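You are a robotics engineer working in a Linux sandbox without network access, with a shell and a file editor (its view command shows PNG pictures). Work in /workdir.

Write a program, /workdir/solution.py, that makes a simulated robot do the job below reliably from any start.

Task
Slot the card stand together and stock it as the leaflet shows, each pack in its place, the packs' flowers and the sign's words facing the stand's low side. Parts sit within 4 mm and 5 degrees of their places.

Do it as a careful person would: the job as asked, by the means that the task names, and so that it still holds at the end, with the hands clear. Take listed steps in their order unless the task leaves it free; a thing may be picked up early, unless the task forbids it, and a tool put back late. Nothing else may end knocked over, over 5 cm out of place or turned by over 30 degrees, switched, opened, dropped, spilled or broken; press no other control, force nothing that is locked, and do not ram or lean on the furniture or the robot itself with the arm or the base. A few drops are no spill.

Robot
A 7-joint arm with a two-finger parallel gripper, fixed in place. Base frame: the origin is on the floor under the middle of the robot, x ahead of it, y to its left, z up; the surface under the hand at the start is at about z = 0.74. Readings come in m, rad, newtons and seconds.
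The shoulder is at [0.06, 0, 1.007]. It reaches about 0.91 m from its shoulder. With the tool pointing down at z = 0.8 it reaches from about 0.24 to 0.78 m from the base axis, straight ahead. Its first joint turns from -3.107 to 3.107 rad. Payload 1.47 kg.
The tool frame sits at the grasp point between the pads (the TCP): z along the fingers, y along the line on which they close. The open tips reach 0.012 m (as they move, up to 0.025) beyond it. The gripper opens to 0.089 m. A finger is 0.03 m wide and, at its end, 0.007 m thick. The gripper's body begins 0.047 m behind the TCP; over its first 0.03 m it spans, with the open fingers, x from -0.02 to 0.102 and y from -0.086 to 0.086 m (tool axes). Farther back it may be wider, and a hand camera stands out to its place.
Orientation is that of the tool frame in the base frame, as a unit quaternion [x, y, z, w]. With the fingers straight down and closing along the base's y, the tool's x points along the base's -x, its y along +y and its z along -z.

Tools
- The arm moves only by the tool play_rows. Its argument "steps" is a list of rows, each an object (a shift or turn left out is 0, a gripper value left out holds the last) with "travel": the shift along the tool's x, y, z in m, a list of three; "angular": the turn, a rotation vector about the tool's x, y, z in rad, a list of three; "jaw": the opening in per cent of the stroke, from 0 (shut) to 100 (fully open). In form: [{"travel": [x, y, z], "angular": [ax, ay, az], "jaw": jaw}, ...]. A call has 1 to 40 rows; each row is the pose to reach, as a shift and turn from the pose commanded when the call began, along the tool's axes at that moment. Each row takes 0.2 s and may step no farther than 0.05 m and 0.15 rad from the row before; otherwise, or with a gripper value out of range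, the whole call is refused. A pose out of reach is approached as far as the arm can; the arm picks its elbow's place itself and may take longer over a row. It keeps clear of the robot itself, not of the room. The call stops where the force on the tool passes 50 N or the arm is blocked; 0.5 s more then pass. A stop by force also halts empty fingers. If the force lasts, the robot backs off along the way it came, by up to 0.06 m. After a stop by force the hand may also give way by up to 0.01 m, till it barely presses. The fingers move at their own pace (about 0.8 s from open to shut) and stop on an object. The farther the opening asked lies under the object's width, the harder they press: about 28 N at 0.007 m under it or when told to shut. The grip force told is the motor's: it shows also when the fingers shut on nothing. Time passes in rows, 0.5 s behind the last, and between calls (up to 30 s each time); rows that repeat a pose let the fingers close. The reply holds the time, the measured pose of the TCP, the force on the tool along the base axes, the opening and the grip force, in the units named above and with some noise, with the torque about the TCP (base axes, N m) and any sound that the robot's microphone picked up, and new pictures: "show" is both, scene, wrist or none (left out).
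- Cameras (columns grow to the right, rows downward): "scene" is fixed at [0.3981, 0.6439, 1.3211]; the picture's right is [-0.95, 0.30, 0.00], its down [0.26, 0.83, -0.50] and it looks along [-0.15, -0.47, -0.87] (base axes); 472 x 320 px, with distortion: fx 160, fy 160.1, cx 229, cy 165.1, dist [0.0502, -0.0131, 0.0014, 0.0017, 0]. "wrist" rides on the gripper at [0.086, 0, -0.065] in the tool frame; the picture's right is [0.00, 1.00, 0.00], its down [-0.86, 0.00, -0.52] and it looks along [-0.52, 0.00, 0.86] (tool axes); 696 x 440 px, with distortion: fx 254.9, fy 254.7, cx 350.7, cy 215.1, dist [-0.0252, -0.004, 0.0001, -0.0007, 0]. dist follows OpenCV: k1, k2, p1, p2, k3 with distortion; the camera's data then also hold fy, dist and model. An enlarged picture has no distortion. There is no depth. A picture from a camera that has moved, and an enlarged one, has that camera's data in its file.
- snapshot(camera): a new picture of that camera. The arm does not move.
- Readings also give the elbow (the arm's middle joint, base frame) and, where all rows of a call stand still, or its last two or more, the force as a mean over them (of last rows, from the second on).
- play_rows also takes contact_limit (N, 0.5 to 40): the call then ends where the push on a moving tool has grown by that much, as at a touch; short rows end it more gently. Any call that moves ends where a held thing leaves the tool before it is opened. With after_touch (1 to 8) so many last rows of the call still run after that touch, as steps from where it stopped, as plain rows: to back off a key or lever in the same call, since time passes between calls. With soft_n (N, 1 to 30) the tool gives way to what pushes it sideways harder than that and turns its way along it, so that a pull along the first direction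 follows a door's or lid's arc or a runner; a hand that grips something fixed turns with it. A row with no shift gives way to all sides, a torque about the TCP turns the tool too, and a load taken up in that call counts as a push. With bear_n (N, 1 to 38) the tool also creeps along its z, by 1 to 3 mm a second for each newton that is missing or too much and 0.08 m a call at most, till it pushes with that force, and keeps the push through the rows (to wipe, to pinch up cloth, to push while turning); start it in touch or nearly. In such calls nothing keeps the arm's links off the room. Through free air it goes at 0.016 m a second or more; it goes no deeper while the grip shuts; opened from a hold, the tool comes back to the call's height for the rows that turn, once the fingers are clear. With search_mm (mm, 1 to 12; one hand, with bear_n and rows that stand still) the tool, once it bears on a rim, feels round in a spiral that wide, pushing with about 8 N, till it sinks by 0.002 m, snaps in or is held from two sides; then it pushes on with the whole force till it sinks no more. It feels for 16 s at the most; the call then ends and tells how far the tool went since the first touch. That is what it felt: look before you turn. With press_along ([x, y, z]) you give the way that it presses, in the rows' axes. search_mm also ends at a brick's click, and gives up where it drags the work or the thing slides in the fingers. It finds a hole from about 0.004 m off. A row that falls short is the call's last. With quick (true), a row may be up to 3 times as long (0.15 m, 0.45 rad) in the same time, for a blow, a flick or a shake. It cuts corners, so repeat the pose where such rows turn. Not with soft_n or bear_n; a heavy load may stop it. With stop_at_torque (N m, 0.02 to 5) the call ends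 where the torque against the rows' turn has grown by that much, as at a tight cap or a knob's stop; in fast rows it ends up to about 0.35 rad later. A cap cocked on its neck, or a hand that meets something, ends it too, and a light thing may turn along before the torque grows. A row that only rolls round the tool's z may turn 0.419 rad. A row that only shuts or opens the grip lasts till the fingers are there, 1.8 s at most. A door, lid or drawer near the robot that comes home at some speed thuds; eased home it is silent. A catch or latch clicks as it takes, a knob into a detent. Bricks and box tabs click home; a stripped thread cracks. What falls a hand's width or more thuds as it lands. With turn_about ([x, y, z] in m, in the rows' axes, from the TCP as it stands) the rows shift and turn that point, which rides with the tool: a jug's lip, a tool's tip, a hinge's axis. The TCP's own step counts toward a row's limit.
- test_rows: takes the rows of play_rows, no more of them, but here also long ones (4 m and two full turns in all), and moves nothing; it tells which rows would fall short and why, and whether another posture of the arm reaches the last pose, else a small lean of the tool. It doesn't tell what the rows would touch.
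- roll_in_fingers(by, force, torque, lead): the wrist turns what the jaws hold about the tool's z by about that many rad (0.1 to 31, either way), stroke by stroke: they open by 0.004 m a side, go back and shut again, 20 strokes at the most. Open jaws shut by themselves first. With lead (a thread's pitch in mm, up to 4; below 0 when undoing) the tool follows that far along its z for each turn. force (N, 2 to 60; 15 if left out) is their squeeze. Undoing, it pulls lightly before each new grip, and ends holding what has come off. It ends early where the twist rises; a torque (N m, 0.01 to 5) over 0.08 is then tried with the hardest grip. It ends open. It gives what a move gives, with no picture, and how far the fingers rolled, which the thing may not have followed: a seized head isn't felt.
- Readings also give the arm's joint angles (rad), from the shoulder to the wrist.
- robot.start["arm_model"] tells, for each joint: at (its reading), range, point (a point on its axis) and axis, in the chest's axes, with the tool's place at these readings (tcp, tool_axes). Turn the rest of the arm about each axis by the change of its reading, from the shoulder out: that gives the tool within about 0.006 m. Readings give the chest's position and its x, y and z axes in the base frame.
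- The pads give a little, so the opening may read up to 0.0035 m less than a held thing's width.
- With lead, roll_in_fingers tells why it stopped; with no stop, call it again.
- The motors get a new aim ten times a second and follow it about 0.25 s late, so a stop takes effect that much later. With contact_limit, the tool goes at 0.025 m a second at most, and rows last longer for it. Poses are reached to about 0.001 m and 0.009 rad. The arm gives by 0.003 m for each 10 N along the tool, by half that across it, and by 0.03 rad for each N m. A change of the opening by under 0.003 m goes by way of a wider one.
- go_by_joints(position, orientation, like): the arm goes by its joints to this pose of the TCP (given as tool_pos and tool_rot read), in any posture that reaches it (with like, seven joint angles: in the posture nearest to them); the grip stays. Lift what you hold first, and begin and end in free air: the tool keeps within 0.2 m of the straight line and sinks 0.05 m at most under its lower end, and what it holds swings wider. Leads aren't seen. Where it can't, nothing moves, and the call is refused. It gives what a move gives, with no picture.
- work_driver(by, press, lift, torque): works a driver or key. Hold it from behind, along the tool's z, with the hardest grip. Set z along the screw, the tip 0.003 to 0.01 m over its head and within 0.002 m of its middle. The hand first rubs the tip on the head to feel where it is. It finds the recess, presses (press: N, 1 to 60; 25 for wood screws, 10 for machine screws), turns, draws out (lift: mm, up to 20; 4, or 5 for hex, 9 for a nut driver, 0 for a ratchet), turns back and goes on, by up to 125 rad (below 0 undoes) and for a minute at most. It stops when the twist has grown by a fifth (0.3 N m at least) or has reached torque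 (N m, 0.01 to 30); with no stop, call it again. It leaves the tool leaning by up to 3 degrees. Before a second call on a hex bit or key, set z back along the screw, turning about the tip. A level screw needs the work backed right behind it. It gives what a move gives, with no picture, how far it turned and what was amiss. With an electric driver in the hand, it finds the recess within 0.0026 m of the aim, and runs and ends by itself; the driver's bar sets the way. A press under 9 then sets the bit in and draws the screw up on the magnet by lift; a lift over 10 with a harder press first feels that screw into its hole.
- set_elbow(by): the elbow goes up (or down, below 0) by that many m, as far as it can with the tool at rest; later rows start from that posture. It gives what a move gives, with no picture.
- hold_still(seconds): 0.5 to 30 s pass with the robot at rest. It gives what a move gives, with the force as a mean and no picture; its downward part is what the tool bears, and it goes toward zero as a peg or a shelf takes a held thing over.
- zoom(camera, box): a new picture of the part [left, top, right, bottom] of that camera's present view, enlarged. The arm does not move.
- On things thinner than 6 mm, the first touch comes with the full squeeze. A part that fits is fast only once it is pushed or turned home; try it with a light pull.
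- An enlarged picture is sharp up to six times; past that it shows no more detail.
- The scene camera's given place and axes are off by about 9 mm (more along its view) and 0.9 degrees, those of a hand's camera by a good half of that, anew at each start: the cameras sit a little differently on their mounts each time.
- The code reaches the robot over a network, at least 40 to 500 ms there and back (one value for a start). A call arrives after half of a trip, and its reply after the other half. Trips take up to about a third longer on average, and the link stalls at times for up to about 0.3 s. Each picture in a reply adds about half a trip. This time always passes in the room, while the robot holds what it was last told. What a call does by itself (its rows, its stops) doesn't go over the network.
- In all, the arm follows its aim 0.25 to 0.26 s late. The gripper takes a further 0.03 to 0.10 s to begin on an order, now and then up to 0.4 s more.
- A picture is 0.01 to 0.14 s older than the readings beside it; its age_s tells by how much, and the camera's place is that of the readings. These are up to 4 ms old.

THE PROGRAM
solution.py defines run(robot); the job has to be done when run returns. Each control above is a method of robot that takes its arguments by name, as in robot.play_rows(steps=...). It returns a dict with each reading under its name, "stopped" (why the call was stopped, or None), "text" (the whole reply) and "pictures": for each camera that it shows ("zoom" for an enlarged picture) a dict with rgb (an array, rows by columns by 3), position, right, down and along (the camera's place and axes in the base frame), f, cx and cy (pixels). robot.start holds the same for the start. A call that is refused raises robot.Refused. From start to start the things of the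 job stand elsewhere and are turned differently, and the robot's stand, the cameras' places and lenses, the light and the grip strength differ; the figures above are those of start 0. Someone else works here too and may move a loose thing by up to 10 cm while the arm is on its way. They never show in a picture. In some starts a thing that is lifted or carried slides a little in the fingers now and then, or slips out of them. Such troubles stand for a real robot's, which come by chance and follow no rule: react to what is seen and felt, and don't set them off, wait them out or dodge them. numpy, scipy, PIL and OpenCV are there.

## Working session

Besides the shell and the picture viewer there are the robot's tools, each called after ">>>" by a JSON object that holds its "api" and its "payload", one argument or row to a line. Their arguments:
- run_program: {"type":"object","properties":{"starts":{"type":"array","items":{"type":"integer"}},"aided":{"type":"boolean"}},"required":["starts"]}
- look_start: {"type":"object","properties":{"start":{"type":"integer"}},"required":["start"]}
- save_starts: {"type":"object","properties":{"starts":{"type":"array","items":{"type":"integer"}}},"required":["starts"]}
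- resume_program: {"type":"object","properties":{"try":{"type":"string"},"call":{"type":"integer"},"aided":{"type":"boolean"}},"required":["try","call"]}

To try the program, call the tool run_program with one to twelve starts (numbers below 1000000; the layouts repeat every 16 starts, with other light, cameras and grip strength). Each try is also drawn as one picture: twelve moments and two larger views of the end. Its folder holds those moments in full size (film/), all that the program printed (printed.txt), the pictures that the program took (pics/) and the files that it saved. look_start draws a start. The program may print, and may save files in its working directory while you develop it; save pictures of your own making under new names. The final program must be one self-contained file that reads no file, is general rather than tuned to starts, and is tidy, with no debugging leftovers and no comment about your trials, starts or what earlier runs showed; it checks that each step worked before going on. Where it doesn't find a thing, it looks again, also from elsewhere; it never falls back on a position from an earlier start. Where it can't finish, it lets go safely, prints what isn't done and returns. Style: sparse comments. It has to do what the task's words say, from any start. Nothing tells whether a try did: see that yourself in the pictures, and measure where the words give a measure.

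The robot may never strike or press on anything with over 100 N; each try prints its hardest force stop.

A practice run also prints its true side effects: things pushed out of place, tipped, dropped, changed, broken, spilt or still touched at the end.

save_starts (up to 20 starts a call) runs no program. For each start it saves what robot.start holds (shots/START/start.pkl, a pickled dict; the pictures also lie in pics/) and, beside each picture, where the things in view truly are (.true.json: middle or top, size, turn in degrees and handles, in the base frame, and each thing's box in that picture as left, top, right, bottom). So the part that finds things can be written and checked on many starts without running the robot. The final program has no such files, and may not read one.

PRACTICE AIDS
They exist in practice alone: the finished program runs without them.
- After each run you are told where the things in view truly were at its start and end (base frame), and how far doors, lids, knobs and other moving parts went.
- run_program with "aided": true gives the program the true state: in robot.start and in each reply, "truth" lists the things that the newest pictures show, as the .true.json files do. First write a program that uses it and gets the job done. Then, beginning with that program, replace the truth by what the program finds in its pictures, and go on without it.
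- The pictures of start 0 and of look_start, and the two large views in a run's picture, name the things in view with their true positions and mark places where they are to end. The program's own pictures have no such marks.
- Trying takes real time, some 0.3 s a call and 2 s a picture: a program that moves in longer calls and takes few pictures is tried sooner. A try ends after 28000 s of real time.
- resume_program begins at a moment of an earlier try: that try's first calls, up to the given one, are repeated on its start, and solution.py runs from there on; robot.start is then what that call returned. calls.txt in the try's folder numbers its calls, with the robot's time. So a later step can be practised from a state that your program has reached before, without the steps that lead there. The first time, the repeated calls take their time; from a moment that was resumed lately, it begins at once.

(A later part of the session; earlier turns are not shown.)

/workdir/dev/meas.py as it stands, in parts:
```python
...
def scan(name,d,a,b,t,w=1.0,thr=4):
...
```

View /workdir/pics/m.png

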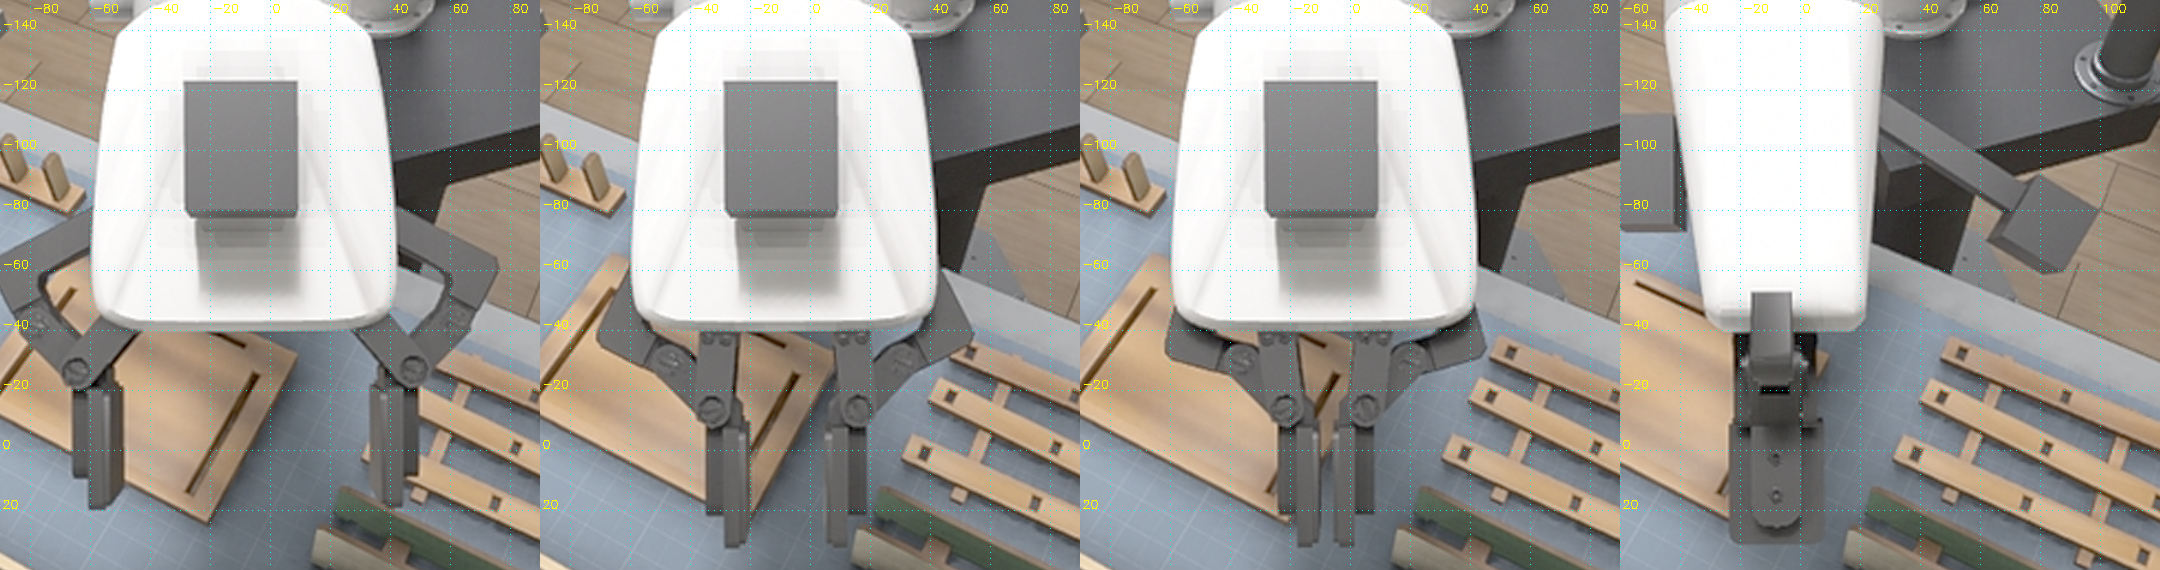

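```bash
cd /workdir; mkdir -p src; cat > src/a_geom.py <<'EOF'
"""Slots the card stand together and stocks it, in the leaflet's order.

Parts are found and measured by fitting their edge models to hand camera pictures.
Lengths are in mm. Stand axes: x from the low side to the back, y to the left, z up.
"""
from dataclasses import dataclass

import cv2
import numpy as np
from scipy.optimize import linear_sum_assignment
from scipy.spatial.transform import Rotation

X, Y, Z = np.eye(3)


# ---------------------------------------------------------------- poses

def pose(at=(0, 0, 0), turn=(0, 0, 0)):
    T = np.eye(4)
    T[:3, :3] = cv2.Rodrigues(np.array(turn, float))[0]
    T[:3, 3] = at
    return T


def frame(at, x, y, z):
    return pose(at, Rotation.from_matrix(np.column_stack([x, y, z])).as_rotvec())


def inverse(T):
    return np.linalg.inv(T)


def apply(T, points):
    return points @ T[:3, :3].T + T[:3, 3]


def turn_of(T):
    return Rotation.from_matrix(T[:3, :3]).as_rotvec()


def yaw_of(T):
    return np.arctan2(T[1, 0] - T[0, 1], T[0, 0] + T[1, 1])


def shifted(T, by):
    return pose(by) @ T


def norm(v):
    return np.linalg.norm(v, axis=-1)


def unit(v):
    return v / np.maximum(norm(v), 1e-9)[..., None]


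def wrap(angle):
    return (angle + np.pi) % (2 * np.pi) - np.pi


def apart(A, B):
    return norm(A[:3, 3] - B[:3, 3]), norm(turn_of(inverse(A) @ B))


HALF_TURN = pose(turn=np.pi * Z)


# ---------------------------------------------------------------- the kit

class Shape:
    """A flat part: an outline with holes, drawn in two axes and extruded along the third."""

    GRID, MARGIN = 4, 30

    def __init__(self, name, axes, span, outline, holes=(), symmetric=True):
        self.name, self.symmetric, self.span = name, symmetric, span
        self.basis = np.array([{'x': X, 'y': Y, 'z': Z}[a] for a in axes])
        self.loops = [np.array(outline, float)] + [np.array(h[::-1], float) for h in holes]
        self.low = np.append(self.loops[0].min(0), span[0])
        self.high = np.append(self.loops[0].max(0), span[1])
        self.corners = np.array([[*p, s] for p in outline for s in span]) @ self.basis
        self.middle = (self.low + self.high) / 2 @ self.basis
        self.size = (self.high - self.low) @ self.basis
        self.radius = norm(self.size) / 2
        self._make_distance_map()
        self._make_edge_points()

    def _make_distance_map(self):
        self.origin = self.low[:2] - self.MARGIN
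        columns, rows = ((self.high[:2] + self.MARGIN - self.origin) * self.GRID).astype(int)
        solid = np.zeros((rows, columns), np.uint8)
        cv2.fillPoly(solid, [np.round((p - self.origin) * self.GRID).astype(np.int32)
                             for p in self.loops], 1)
        self.map = (cv2.distanceTransform(1 - solid, cv2.DIST_L2, 5)
                    - cv2.distanceTransform(solid, cv2.DIST_L2, 5) + solid) / self.GRID

    def _make_edge_points(self):
        edges = []
        for loop in self.loops:
            ring = np.column_stack([loop, np.zeros(len(loop))])
            ahead = np.roll(ring, -1, 0)
            outward = np.cross(unit(ahead - ring), Z)
            for a, b, n, before in zip(ring, ahead, outward, np.roll(outward, 1, 0)):
                for level, face in zip(self.span, (-Z, Z)):
                    edges.append((a + level * Z, b + level * Z, n, face, loop is self.loops[0]))
                if np.cross(before, n)[2] > 0:
                    edges.append((a + self.span[0] * Z, a + self.span[1] * Z, before, n,
                                  loop is self.loops[0]))
        rows = []
        for a, b, first, second, outer in edges:
            length = norm(b - a)
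            count = int(np.ceil(min(length / 1.2, 3 + length / 5)))
            for s in (np.arange(count) + 0.5) / count:
                rows.append([*(a + s * (b - a)), *unit(b - a), *first, *second, outer])
        rows = np.array(rows)
        self.points, self.tangents, self.first, self.second = (
            rows[:, i:i + 3] @ self.basis for i in (0, 3, 6, 9))
        self.outer = rows[:, 12] > 0

    def _planar_distance(self, q):
        cell = np.rint((q[..., :2] - self.origin) * self.GRID).astype(int)
        rows, columns = self.map.shape
        return self.map[cell[..., 1].clip(0, rows - 1), cell[..., 0].clip(0, columns - 1)]

    def distance(self, points):
        q = points @ self.basis.T
        a = self._planar_distance(q)
        b = np.maximum(self.span[0] - q[..., 2], q[..., 2] - self.span[1])
        return np.where((a > 0) & (b > 0), np.hypot(a, b), np.maximum(a, b))

    def hides(self, points, eye):
        q = points @ self.basis.T
        way = eye @ self.basis.T - q + 1e-9
        a, b = (self.low + 0.15 - q) / way, (self.high - 0.15 - q) / way
        enter = np.maximum(np.minimum(a, b).max(1), 0)
        leave = np.minimum(np.maximum(a, b).min(1), 1)
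        hit = enter < leave
        s = enter[hit, None] + (leave - enter)[hit, None] * np.linspace(0, 1, 24)
        inside = self._planar_distance(q[hit, None] + s[..., None] * way[hit, None]) < -0.1
        hit[hit] = inside.any(1)
        return hit


def rectangle(width, height, x=0.0, y=0.0):
    return [(x + i * width / 2, y + j * height / 2) for i, j in ((-1, -1), (1, -1), (1, 1), (-1, 1))]


def mirrored(half):
    return half + [(-a, b) for a, b in half[::-1]]


def crest(right, left, top, bevel):
    return [(right, top - bevel), (right - bevel, top), (left + bevel, top), (left, top - bevel)]


def side_outline():
    line = [(-52, 0), (52, 0)] + crest(52, 41.25, 102, 1.5) + [(41.25, 88)]
    for middle, step, slot in ((26, 102, 58), (0, 72, 28), (-26, 42, 28)):
        tread = crest(middle + 10.75, middle - 10.75, step, 1.5)
        tab = [(middle + 5, step)] + crest(middle + 5, middle - 5, step + 33, 2) + [(middle - 5, step)]
        line += [(middle + 10.75, step - 14)] + tread[:2] + tab + tread[2:] + [(middle - 10.75, slot)]
    return line + [(-41.25, 28)] + crest(-41.25, -52, 42, 1.5)


def panel_outline(height):
    notch = [(77.65, 0), (80.15, 2.5), (80.15, 10), (86.85, 10), (86.85, 2.5), (89.35, 0)]
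    return mirrored(notch + [(100, 0), (100, height - 5), (95, height)])


FOOT = Shape('foot', 'xyz', (0, 14), rectangle(146, 210, -9),
             [rectangle(105, 7, 0, 83.5), rectangle(105, 7, 0, -83.5), rectangle(5, 131, -69)],
             symmetric=False)
SIDE = Shape('side', 'xzy', (-3, 3), side_outline(), symmetric=False)
SHELF = Shape('shelf', 'xyz', (0, 9), rectangle(20.8, 196),
              [rectangle(11, 7, 0, y) for y in (-83.5, 0, 83.5)])
TALL_PANEL = Shape('tall panel', 'yzx', (-2, 2), panel_outline(91))
LOW_PANEL = Shape('low panel', 'yzx', (-2, 2), panel_outline(61))
DIVIDER = Shape('divider', 'xzy', (-3, 3),
                mirrored([(3.5, 0), (5, 1.5), (5, 9), (9.5, 9), (9.5, 54), (5.5, 58)]))
PACK = Shape('pack', 'yzx', (-9, 9), rectangle(74, 105, 0, 52.5), symmetric=False)
SIGN = Shape('sign', 'yzx', (-2, 2), mirrored([(65, 0), (65, 41), (62, 44)]), symmetric=False)


def hand_points(gap):
    """Points on the gripper and its camera, in the tool frame."""
    def block(x, y, z):
        axes = [np.linspace(a, b, int((b - a) / 4) + 2) for a, b in (x, y, z)]
        p = np.stack(np.meshgrid(*axes), -1).reshape(-1, 3)
        return p[((p == p.min(0)) | (p == p.max(0))).any(1)]

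    finger = np.vstack([block((-12, 12), (0, 6.5), (-3, 0)), block((-15.5, 15.5), (0, 6.5), (-39, -3)),
                        block((-8, 8), (6, 13), (-39, -7)), block((-13, 13), (4, 17), (-50, -39)),
                        block((-8, 8), (4, 26), (-58, -53)), block((-8, 8), (4, 38), (-70, -57)),
                        block((-8, 8), (38, 51), (-75, -60))]) + (0, gap / 2, tip_reach(gap))
    return np.vstack([finger, finger * (1, -1, 1), block((-25, 25), (-48, 48), (-80, -47)),
                      block((-37, 37), (-48, 48), (-160, -80)), block((-66, -36), (-16, 16), (-120, -78)),
                      block((70, 108), (-22, 22), (-98, -62))])


def tip_reach(gap):
    return np.sqrt(55 ** 2 - (gap / 2 - 9) ** 2) - 29.5


EOF
cd dev; cat > t.py <<'EOF'
from meas import *
d=np.load('../d0/d.npy')
X,Y,Z=np.eye(3)
# sign: find plane by comparing views
for u in (-62,-66,-70,-72):
    print(u); scan('signA_0',d,(u,-420,33),(u,-260,33),Z,thr=60); scan('signA_0',d,(u,-282,5),(u,-282,60),Y,thr=20); scan('divB_1',d,(u,-282,5),(u,-282,60),Y,thr=20)
for z in (42,46,50):
    scan('signB_0',d,(-90,-340,z),(-50,-340,z),Y,thr=10)
print('foot height'); scan('footE_0',d,(-74,0,-5),(-74,0,22),Y,w=10,thr=5)
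print('shelf'); scan('shelfA_1',d,(-95,265,16),(-60,265,16),Y,thr=5); scan('shelfA_1',d,(-95,281,16),(-60,281,16),Y,thr=8);scan('shelfA_1',d,(-78,270,16),(-78,290,16),X,thr=8)
print('rack'); scan('sideA_0',d,(75,-135,-5),(75,-135,22),X,w=10,thr=5); scan('sideC_0',d,(75,-145,16),(75,-125,16),X,w=10,thr=5)
EOF
python3 t.py
```

```text
-62
signA_0 [(-416.86, 175), (-405.46, 146), (-272.38, 126)]
signA_0 [(10.48, 22), (11.1, 102), (18.54, 20), (19.16, 166), (19.78, 40), (28.26, 25), (28.94, 184), (36.94, 128), (41.1, 71), (41.62, 100), (42.12, 21), (44.36, 61), (53.24, 113), (53.72, 54), (55.8, 110)]
divB_1 [(38.22, 45), (42.66, 43), (44.84, 37), (46.32, 90), (46.88, 26), (49.84, 22)]
-66
signA_0 [(-415.04, 171), (-403.3, 142), (-274.06, 121)]
signA_0 [(14.14, 22), (14.76, 102), (21.96, 20), (22.58, 171), (23.18, 104), (31.44, 101), (32.08, 189), (39.84, 129), (43.88, 68), (44.38, 98), (44.88, 20), (47.06, 63), (55.68, 114), (56.16, 53), (58.16, 113)]
divB_1 [(15.62, 75), (40.44, 135), (44.9, 70), (46.9, 42), (48.36, 91), (48.88, 29), (50.74, 63)]
-70
signA_0 [(-413.22, 169), (-401.16, 138), (-393.52, 74), (-392.8, 74), (-389.38, 91), (-387.88, 146), (-386.1, 85), (-383.88, 88), (-380.62, 165), (-378.46, 153), (-375.44, 142), (-373.32, 141), (-370.52, 159), (-368.36, 153), (-363.92, 91), (-361.74, 95), (-360.94, 95), (-360.12, 95), (-355.86, 99), (-355.18, 92), (-350.32, 92), (-348.1, 86), (-342.04, 131), (-339.96, 141), (-337.12, 138), (-335.0, 142), (-332.42, 91), (-331.74, 83), (-327.98, 143), (-325.86, 133), (-322.98, 95), (-322.02, 99), (-319.34, 78), (-317.34, 79), (-314.4, 87), (-312.14, 87), (-309.6, 79), (-307.42, 96), (-303.0, 98), (-300.82, 79), (-294.1, 147), (-291.94, 136), (-289.9, 87), (-289.2, 85), (-285.66, 135), (-283.5, 138), (-275.72, 115)]
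signA_0 [(17.82, 24), (18.4, 105), (25.98, 58), (26.54, 58), (34.62, 64), (35.22, 68), (42.76, 129), (46.68, 63), (47.16, 94), (49.74, 63), (58.12, 111), (58.58, 50)]
divB_1 [(18.42, 100), (42.68, 133), (46.54, 43), (47.02, 87), (48.94, 40), (50.36, 87), (50.92, 26), (52.66, 40)]
-72
signA_0 [(-412.3, 168), (-400.06, 134), (-387.16, 66), (-385.48, 143), (-383.26, 145), (-379.86, 164), (-377.74, 152), (-374.66, 81), (-372.6, 80), (-369.92, 124), (-367.78, 154), (-364.0, 90), (-361.84, 93), (-359.9, 96), (-359.08, 96), (-349.72, 146), (-347.54, 146), (-341.78, 80), (-339.74, 78), (-337.0, 114), (-334.94, 142), (-331.16, 123), (-330.5, 79), (-328.02, 95), (-325.92, 132), (-322.62, 94), (-321.68, 99), (-320.14, 77), (-316.92, 76), (-315.2, 88), (-312.96, 87), (-310.18, 132), (-307.98, 140), (-303.22, 135), (-301.0, 132), (-294.64, 147), (-292.52, 135), (-289.3, 102), (-288.62, 72), (-286.34, 110), (-284.22, 139), (-276.54, 115)]
signA_0 [(19.64, 23), (20.24, 107), (44.2, 130), (48.06, 60), (48.54, 91), (51.1, 63), (59.32, 111), (59.78, 51)]
divB_1 [(5.72, 24), (11.88, 36), (19.8, 99), (35.76, 25), (36.3, 23), (43.76, 132), (47.62, 51), (48.06, 98), (49.98, 41), (51.38, 89), (51.94, 33), (53.64, 30)]
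signB_0 [(-84.52, 17), (-83.96, 22), (-74.38, 31), (-73.98, 39), (-73.48, 14), (-70.26, 25), (-69.86, 55), (-69.48, 16), (-62.44, 17), (-60.72, 27), (-53.22, 45), (-52.7, 54), (-51.04, 14), (-50.46, 61)]
signB_0 [(-83.28, 18), (-82.72, 22), (-73.28, 31), (-72.9, 39), (-72.4, 14), (-69.24, 25), (-68.84, 55), (-68.46, 16), (-61.52, 17), (-59.82, 27), (-52.44, 45), (-51.92, 54), (-50.26, 15)]
signB_0 [(-82.04, 18), (-81.5, 22), (-72.2, 31), (-71.82, 39), (-71.32, 14), (-68.2, 25), (-67.82, 55), (-67.44, 15), (-60.6, 17), (-58.94, 27), (-51.66, 45), (-51.16, 54)]
foot height
footE_0 [(-4.64, 20), (-3.92, 22), (-0.44, 41), (17.04, 98), (17.96, 48)]
shelf
shelfA_1 [(-88.94, 56), (-86.8, 11), (-85.6, 19), (-71.92, 13), (-68.58, 67)]
shelfA_1 [(-88.4, 60), (-86.52, 12), (-83.16, 22), (-72.94, 49), (-69.84, 10), (-68.04, 62)]
shelfA_1 [(277.74, 59), (279.3, 13), (284.14, 34)]
rack
sideA_0 [(-2.5, 10), (-1.14, 55), (18.3, 90), (19.2, 31)]
sideC_0 [(-142.96, 9), (-142.44, 34), (-141.98, 7), (-138.5, 12), (-137.9, 68), (-133.92, 53), (-130.52, 8)]
```

```bash
cd /workdir; sed -i "s/FOOT = Shape('foot', 'xyz', (0, 14)/FOOT = Shape('foot', 'xyz', (0, 16)/; s/rectangle(5, 131, -69)/rectangle(5, 133, -69)/; s/mirrored(\[(65, 0), (65, 41), (62, 44)\])/mirrored([(66, 0), (66, 42), (63, 45)])/; s/rectangle(20.8, 196)/rectangle(20.6, 196)/" src/a_geom.py; cat > dev/gs.py <<'EOF'
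exec(open('/workdir/src/a_geom.py').read())
import pickle, json
def grip(tip,toward,lean,gap):
    a=np.radians(lean); z=-Z*np.cos(a)+toward*np.sin(a); x=toward*np.cos(a)+Z*np.sin(a)
    return frame(np.array(tip)-z*tip_reach(gap),x,np.cross(z,x),z)
seq=[(FOOT,(0,0,0)),(SIDE,(0,83.5,0)),(SIDE,(0,-83.5,0))]+[(SHELF,(26*i-26,0,42+30*i)) for i in range(3)]+[(TALL_PANEL,(26*i-13,0,18+30*i)) for i in range(3)]+[(LOW_PANEL,(-39,0,18))]+[(DIVIDER,(26*i-26,0,42+30*i)) for i in range(3)]+[(PACK,(26*i-26,s*41.75,51+30*i)) for i in range(3) for s in(1,-1)]+[(SIGN,(-69,0,0))]
def clear(k,G,gap,up=0):
    P=apply(pose(np.array(seq[k][1])+up*Z)@G,hand_points(gap))
    c=[(round(float(s.distance(P-np.array(at)).min()),1),s.name) for s,at in seq[:k]]+[(round(P[:,2].min(),1),'mat')]
    return min(c)
class Kin:
    def __init__(s,st):
        m=st['arm_model']; s.q0=np.array(m['at']); s.ax=unit(np.array(m['axis'])); c=np.array(st['chest position'])
        s.pt=(np.array(m['point'])+c)*1000; s.T0=frame((np.array(m['tcp'])+c)*1000,*np.array(m['tool_axes'])); s.lim=np.array(m['range'])
    def fk(s,q):
        T=np.eye(4); A=[];P=[]
        for a,p,d in zip(s.ax,s.pt,q-s.q0):
            A.append(T[:3,:3]@a);P.append(apply(T,p)); M=pose(turn=a*d); M[:3,3]=p-M[:3,:3]@p; T=T@M
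        T=T@s.T0; A=np.array(A)
        return T,np.vstack([np.cross(A,T[:3,3]-np.array(P)).T/300,A.T])
    def ik(s,T,q=None):
        if q is None:
            az=np.arctan2(T[1,3],T[0,3]-60); q=np.array([az,0.3,0,1.8,0,1.0,-wrap(np.arctan2(T[1,0],T[0,0])-az)])
        for i in range(80):
            F,J=s.fk(q); e=np.r_[(T[:3,3]-F[:3,3])/300,turn_of(T@inverse(F))]
            if norm(e)<1e-3: return q
            W=np.array([1,1,0.3,1,1,1,1]); J=J*W
            dq=W*(J.T@np.linalg.solve(J@J.T+2e-3*np.eye(6),e)); q=np.clip(q+dq/max(1,norm(dq)/0.5),s.lim[:,0]+.03,s.lim[:,1]-.03)
        return None
if __name__=='__main__':
    print('low panel')
    for y in (60,70,80,88):
        print(y,[(l,clear(9,grip((0,y,61-13),-Y,l,4),9)) for l in (15,25,35,45,-25,-35)])
    print('sign')
    for up in (0,5):
      for y,z in ((50,33),(54,33),(54,36),(58,33),(58,36)):
        print(up,y,z,[(l,*clear(19,grip((0,y,z),-Y,l,4),8,up)) for l in (35,40,45,50,55,60,65)])
    print('div')
    for k in (10,11,12):
      for x in (-6,-8):
        print(k,x,[(l,*clear(k,grip((x,0,58-14),X,l,6),11)) for l in (0,10,20,30)],[(l,*clear(k,grip((x,0,58-16),-X,l,6),11)) for l in (0,-10)])
    print('shelf',[[clear(k,grip((0,0,0),Y,l,21),30) for l in (0,10,20)] for k in (3,4,5)])
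    print('tall',[[clear(k,grip((0,0,91-20),Y,l,4),12) for l in (0,25,40)] for k in (6,7,8)])
    print('pack',[[clear(k,grip((0,0,105-20),-Y,l,18),25) for l in (0,20,40)] for k in range(13,19)])
    K=Kin(pickle.load(open('/workdir/shots/0/start.pkl','rb')))
    for s in (0,3,4,5,6,10,11,12):
        th=json.load(open(f'/workdir/shots/{s}/pics/000_scene.true.json'))['things']; out=[]
        for t in th:
            if t['name'][:4] in('blue','pink','gree') or t is th[5]:
                pk='pack' in t['name']; T=pose((t['centre'][0]*1000,t['centre'][1]*1000,752),Z*np.radians(t['yaw']+90))
                r=[]
                for up in (30,125):
                    r.append(next((l for l in (0,10,20,30,40,50,60) if K.ik(shifted(T@grip((0,10 if pk else 0,85 if pk else 71),-Y if pk else Y,l,18),up*Z)) is not None),None))
                out.append((t['name'][:4],r))
        print(s,out)
EOF
python3 dev/gs.py | sed 's/np.float64//g'
```

```text
low panel
60 [(15, (-1.8, 'tall panel')), (25, (-1.8, 'tall panel')), (35, (-2.0, 'side')), (45, (-2.6, 'side')), (-25, (-1.7, 'tall panel')), (-35, (-1.7, 'tall panel'))]
70 [(15, (-2.4, 'side')), (25, (-2.7, 'side')), (35, (-2.7, 'side')), (45, (-2.4, 'side')), (-25, (-1.7, 'tall panel')), (-35, (-1.7, 'tall panel'))]
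80 [(15, (-2.8, 'side')), (25, (-2.2, 'side')), (35, (-2.9, 'side')), (45, (-3.0, 'side')), (-25, (-3.0, 'side')), (-35, (-2.1, 'side'))]
88 [(15, (-2.8, 'side')), (25, (-2.7, 'side')), (35, (-2.9, 'side')), (45, (-2.3, 'side')), (-25, (-3.0, 'side')), (-35, (-2.8, 'side'))]
sign
0 50 33 [(35, -7.8, 'pack'), (40, -2.0, 'low panel'), (45, -2.0, 'low panel'), (50, -2.0, 'low panel'), (55, -2.0, 'low panel'), (60, -2.0, 'low panel'), (65, -2.0, 'low panel')]
0 54 33 [(35, -4.0, 'pack'), (40, -2.0, 'low panel'), (45, -2.0, 'low panel'), (50, -2.0, 'low panel'), (55, -2.0, 'low panel'), (60, -2.0, 'low panel'), (65, -1.5, 'low panel')]
0 54 36 [(35, -4.0, 'pack'), (40, -2.0, 'low panel'), (45, -2.0, 'low panel'), (50, -2.0, 'low panel'), (55, -2.0, 'low panel'), (60, -2.0, 'low panel'), (65, -1.5, 'low panel')]
0 58 33 [(35, -2.0, 'low panel'), (40, -2.0, 'low panel'), (45, -2.0, 'low panel'), (50, -2.0, 'low panel'), (55, -2.0, 'low panel'), (60, -0.2, 'low panel'), (65, 0.0, 'side')]
0 58 36 [(35, -2.0, 'low panel'), (40, -2.0, 'low panel'), (45, -2.0, 'low panel'), (50, -2.0, 'low panel'), (55, -2.0, 'low panel'), (60, -0.2, 'low panel'), (65, 0.0, 'side')]
5 50 33 [(35, -7.8, 'pack'), (40, -2.0, 'low panel'), (45, -2.0, 'low panel'), (50, -2.0, 'low panel'), (55, -2.0, 'low panel'), (60, -2.0, 'low panel'), (65, -2.0, 'low panel')]
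5 54 33 [(35, -4.0, 'pack'), (40, -2.0, 'low panel'), (45, -2.0, 'low panel'), (50, -2.0, 'low panel'), (55, -2.0, 'low panel'), (60, -2.0, 'low panel'), (65, -1.5, 'low panel')]
5 54 36 [(35, -4.0, 'pack'), (40, -2.0, 'low panel'), (45, -2.0, 'low panel'), (50, -2.0, 'low panel'), (55, -2.0, 'low panel'), (60, -2.0, 'low panel'), (65, -1.5, 'low panel')]
5 58 33 [(35, -1.7, 'low panel'), (40, -2.0, 'low panel'), (45, -2.0, 'low panel'), (50, -2.0, 'low panel'), (55, -1.7, 'low panel'), (60, -0.2, 'low panel'), (65, 0.1, 'side')]
5 58 36 [(35, -1.0, 'tall panel'), (40, -1.0, 'tall panel'), (45, -1.0, 'tall panel'), (50, -1.0, 'tall panel'), (55, -0.1, 'low panel'), (60, 0.0, 'low panel'), (65, 1.6, 'side')]
div
10 -6 [(0, 1.5, 'tall panel'), (10, 2.2, 'tall panel'), (20, 3.4, 'tall panel'), (30, 1.5, 'low panel')] [(0, 1.5, 'tall panel'), (-10, 2.2, 'tall panel')]
10 -8 [(0, 3.5, 'tall panel'), (10, 4.2, 'tall panel'), (20, 3.9, 'low panel'), (30, 2.5, 'low panel')] [(0, 3.5, 'tall panel'), (-10, 3.5, 'low panel')]
11 -6 [(0, 1.5, 'tall panel'), (10, 2.2, 'tall panel'), (20, 3.4, 'tall panel'), (30, 1.5, 'tall panel')] [(0, 1.5, 'tall panel'), (-10, 2.2, 'tall panel')]
11 -8 [(0, 3.5, 'tall panel'), (10, 4.2, 'tall panel'), (20, 3.9, 'tall panel'), (30, 2.5, 'tall panel')] [(0, 3.5, 'tall panel'), (-10, 3.5, 'tall panel')]
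12 -6 [(0, 1.5, 'tall panel'), (10, 2.2, 'tall panel'), (20, 3.4, 'tall panel'), (30, 1.5, 'tall panel')] [(0, 1.5, 'tall panel'), (-10, 2.2, 'tall panel')]
12 -8 [(0, 3.5, 'tall panel'), (10, 4.2, 'tall panel'), (20, 3.9, 'tall panel'), (30, 2.5, 'tall panel')] [(0, 3.5, 'tall panel'), (-10, 3.5, 'tall panel')]
shelf [[(24.7, 'side'), (24.2, 'foot'), (7.1, 'side')], [(21.3, 'shelf'), (19.2, 'shelf'), (16.1, 'side')], [(21.3, 'shelf'), (19.2, 'shelf'), (17.2, 'shelf')]]
tall [[(7.6, 'shelf'), (2.6, 'shelf'), (0.0, 'shelf')], [(7.6, 'shelf'), (2.6, 'shelf'), (0.0, 'shelf')], [(15.1, 'tall panel'), (12.3, 'tall panel'), (11.2, 'tall panel')]]
pack [[(12.2, 'tall panel'), (11.5, 'tall panel'), (8.0, 'tall panel')], [(12.2, 'tall panel'), (11.5, 'tall panel'), (8.0, 'tall panel')], [(10.0, 'pack'), (6.0, 'pack'), (2.2, 'pack')], [(10.0, 'pack'), (6.0, 'pack'), (2.2, 'pack')], [(10.0, 'pack'), (6.0, 'pack'), (2.2, 'pack')], [(10.0, 'pack'), (6.0, 'pack'), (2.2, 'pack')]]
0 [('tall', [0, 10]), ('pink', [0, 0]), ('gree', [0, 0]), ('blue', [10, 20])]
3 [('tall', [10, 20]), ('pink', [0, 0]), ('gree', [0, 0]), ('blue', [0, 10])]
4 [('tall', [0, 0]), ('pink', [0, 10]), ('gree', [0, 0]), ('blue', [10, 20])]
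5 [('tall', [0, 0]), ('pink', [0, 0]), ('gree', [0, 0]), ('blue', [0, 10])]
6 [('tall', [30, 40]), ('pink', [0, 10]), ('gree', [10, 30]), ('blue', [20, 40])]
10 [('tall', [0, 0]), ('pink', [0, 0]), ('gree', [0, 0]), ('blue', [0, 0])]
11 [('tall', [0, 0]), ('pink', [0, 0]), ('gree', [0, 0]), ('blue', [0, 0])]
12 [('tall', [0, 0]), ('pink', [10, 20]), ('gree', [0, 10]), ('blue', [20, 30])]
```

```bash
cd /workdir/dev; cat > t.py <<'EOF'
from gs import *
import functools, gs
gs.hand_points=functools.lru_cache(hand_points)
def area(shape,G,gap):
    x,z=np.meshgrid(np.arange(-14.5,15),np.arange(-30,0)+.5); P=np.stack([x.ravel(),0*x.ravel(),z.ravel()+tip_reach(gap)],1)
    return int((shape.distance(apply(G,P))<0).sum())
for name,k,sh,ys,zs,ls in (('low',9,LOW_PANEL,range(50,76,4),range(48,64,3),range(30,71,5)),('sign',19,SIGN,range(50,68,2),range(33,48,3),range(45,81,5))):
  for up in (0,4,8):
    R=[]
    for y in ys:
        for z in zs:
            for l in ls:
                G=grip((0,y,z),-Y,l,4); a=area(sh,G,4)
                if a>=150: R.append((clear(k,G,7.5,up),a,y,z,l))
    R.sort(reverse=True); best=0; o=[]
    for r in R:
        if r[1]>best+20 and r[0][0]>0.9: o.append(r); best=r[1]
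    print(name,up,o)
EOF
python3 t.py | sed 's/np.float64//g'
```

```text
low 0 [((1.3, 'side'), 171, 54, 63, 65)]
low 4 [((3.2, 'tall panel'), 171, 58, 63, 65), ((3.0, 'side'), 218, 54, 63, 70), ((2.1, 'side'), 269, 54, 60, 65)]
low 8 [((3.5, 'side'), 170, 66, 63, 65), ((3.3, 'tall panel'), 314, 54, 60, 70), ((2.5, 'tall panel'), 369, 54, 57, 65), ((1.7, 'side'), 409, 54, 57, 70), ((1.1, 'side'), 467, 54, 54, 65)]
sign 0 [((1.0, 'low panel'), 155, 54, 42, 70)]
sign 4 [((3.0, 'low panel'), 167, 54, 42, 75), ((1.3, 'side'), 206, 54, 39, 75), ((1.0, 'low panel'), 241, 52, 39, 75)]
sign 8 [((3.9, 'side'), 169, 56, 39, 75), ((3.0, 'low panel'), 206, 54, 39, 75), ((1.9, 'side'), 247, 54, 36, 75), ((1.0, 'low panel'), 289, 52, 36, 75)]
```

```bash
cd /workdir/dev; cat > t.py <<'EOF'
from gs import *
import functools, gs
gs.hand_points=functools.lru_cache(hand_points)
def area(shape,G,gap):
    x,z=np.meshgrid(np.arange(-14.5,15),np.arange(-30,0)+.5); P=np.stack([x.ravel(),0*x.ravel(),z.ravel()+tip_reach(gap)],1)
    return int((shape.distance(apply(G,P))<0).sum())
for name,k,sh,ys,zs,ls,ub in (('low',9,LOW_PANEL,[0,20,40],range(42,56,2),range(0,31,10),[(12,2),(14,2),(14,2.5),(17,0),(17,3)]),('sign',19,SIGN,range(50,68,2),range(28,42,2),range(20,56,5),[(7,2.5),(9,3),(11,4)])):
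  for up,bow in ub:
    R=[]
    for y in ys:
        for z in zs:
            for l in ls:
                G=grip((0,y,z),-Y,l,4); a=area(sh,G,4)
                if a>=150: R.append((clear(k,pose(turn=-Y*np.radians(bow))@G,7.,up),a,y,z,l))
    R.sort(reverse=True); best=0; o=[]
    for r in R:
        if r[1]>best+20 and r[0][0]>0.4: o.append(r); best=r[1]
    print(name,up,bow,o)
EOF
python3 t.py | sed 's/np.float64//g'
```

```text
low 12 2 [((6.8, 'tall panel'), 210, 40, 54, 0), ((4.8, 'tall panel'), 270, 40, 52, 0), ((2.8, 'tall panel'), 330, 40, 50, 0), ((0.8, 'tall panel'), 390, 40, 48, 0)]
low 14 2 [((8.8, 'tall panel'), 210, 40, 54, 0), ((6.8, 'tall panel'), 270, 40, 52, 0), ((4.8, 'tall panel'), 330, 40, 50, 0), ((2.8, 'tall panel'), 390, 40, 48, 0), ((0.8, 'tall panel'), 450, 40, 46, 0)]
low 14 2.5 [((9.0, 'tall panel'), 210, 40, 54, 0), ((7.0, 'tall panel'), 270, 40, 52, 0), ((5.0, 'tall panel'), 330, 40, 50, 0), ((3.0, 'tall panel'), 390, 40, 48, 0), ((1.0, 'tall panel'), 450, 40, 46, 0)]
low 17 0 [((7.5, 'tall panel'), 270, 40, 52, 0), ((5.8, 'tall panel'), 330, 40, 50, 0), ((3.8, 'tall panel'), 390, 40, 48, 0), ((1.8, 'tall panel'), 450, 40, 46, 0)]
low 17 3 [((10.7, 'tall panel'), 210, 40, 54, 0), ((10.6, 'tall panel'), 270, 40, 52, 0), ((8.6, 'tall panel'), 330, 40, 50, 0), ((6.6, 'tall panel'), 390, 40, 48, 0), ((4.6, 'tall panel'), 450, 40, 46, 0), ((2.7, 'tall panel'), 510, 40, 44, 0), ((1.0, 'tall panel'), 570, 40, 42, 0), ((0.6, 'tall panel'), 603, 40, 42, 20)]
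sign 7 2.5 [((2.7, 'low panel'), 150, 62, 32, 35), ((2.0, 'low panel'), 183, 60, 32, 35), ((1.7, 'low panel'), 206, 54, 36, 40), ((1.6, 'low panel'), 254, 54, 34, 40), ((1.0, 'low panel'), 297, 54, 32, 40)]
sign 9 3 [((3.7, 'tall panel'), 150, 62, 32, 35), ((3.6, 'tall panel'), 180, 50, 40, 45), ((2.5, 'pack'), 206, 54, 36, 40), ((2.3, 'low panel'), 254, 54, 34, 40), ((2.1, 'low panel'), 297, 54, 32, 40), ((1.2, 'low panel'), 335, 54, 30, 40)]
sign 11 4 [((5.0, 'tall panel'), 175, 60, 32, 40), ((4.8, 'tall panel'), 198, 52, 38, 45), ((4.5, 'pack'), 224, 50, 38, 45), ((3.6, 'low panel'), 274, 50, 36, 45), ((3.0, 'low panel'), 320, 56, 28, 40), ((2.4, 'low panel'), 341, 52, 32, 45), ((1.6, 'low panel'), 372, 54, 28, 40), ((0.5, 'low panel'), 422, 52, 28, 40)]
```

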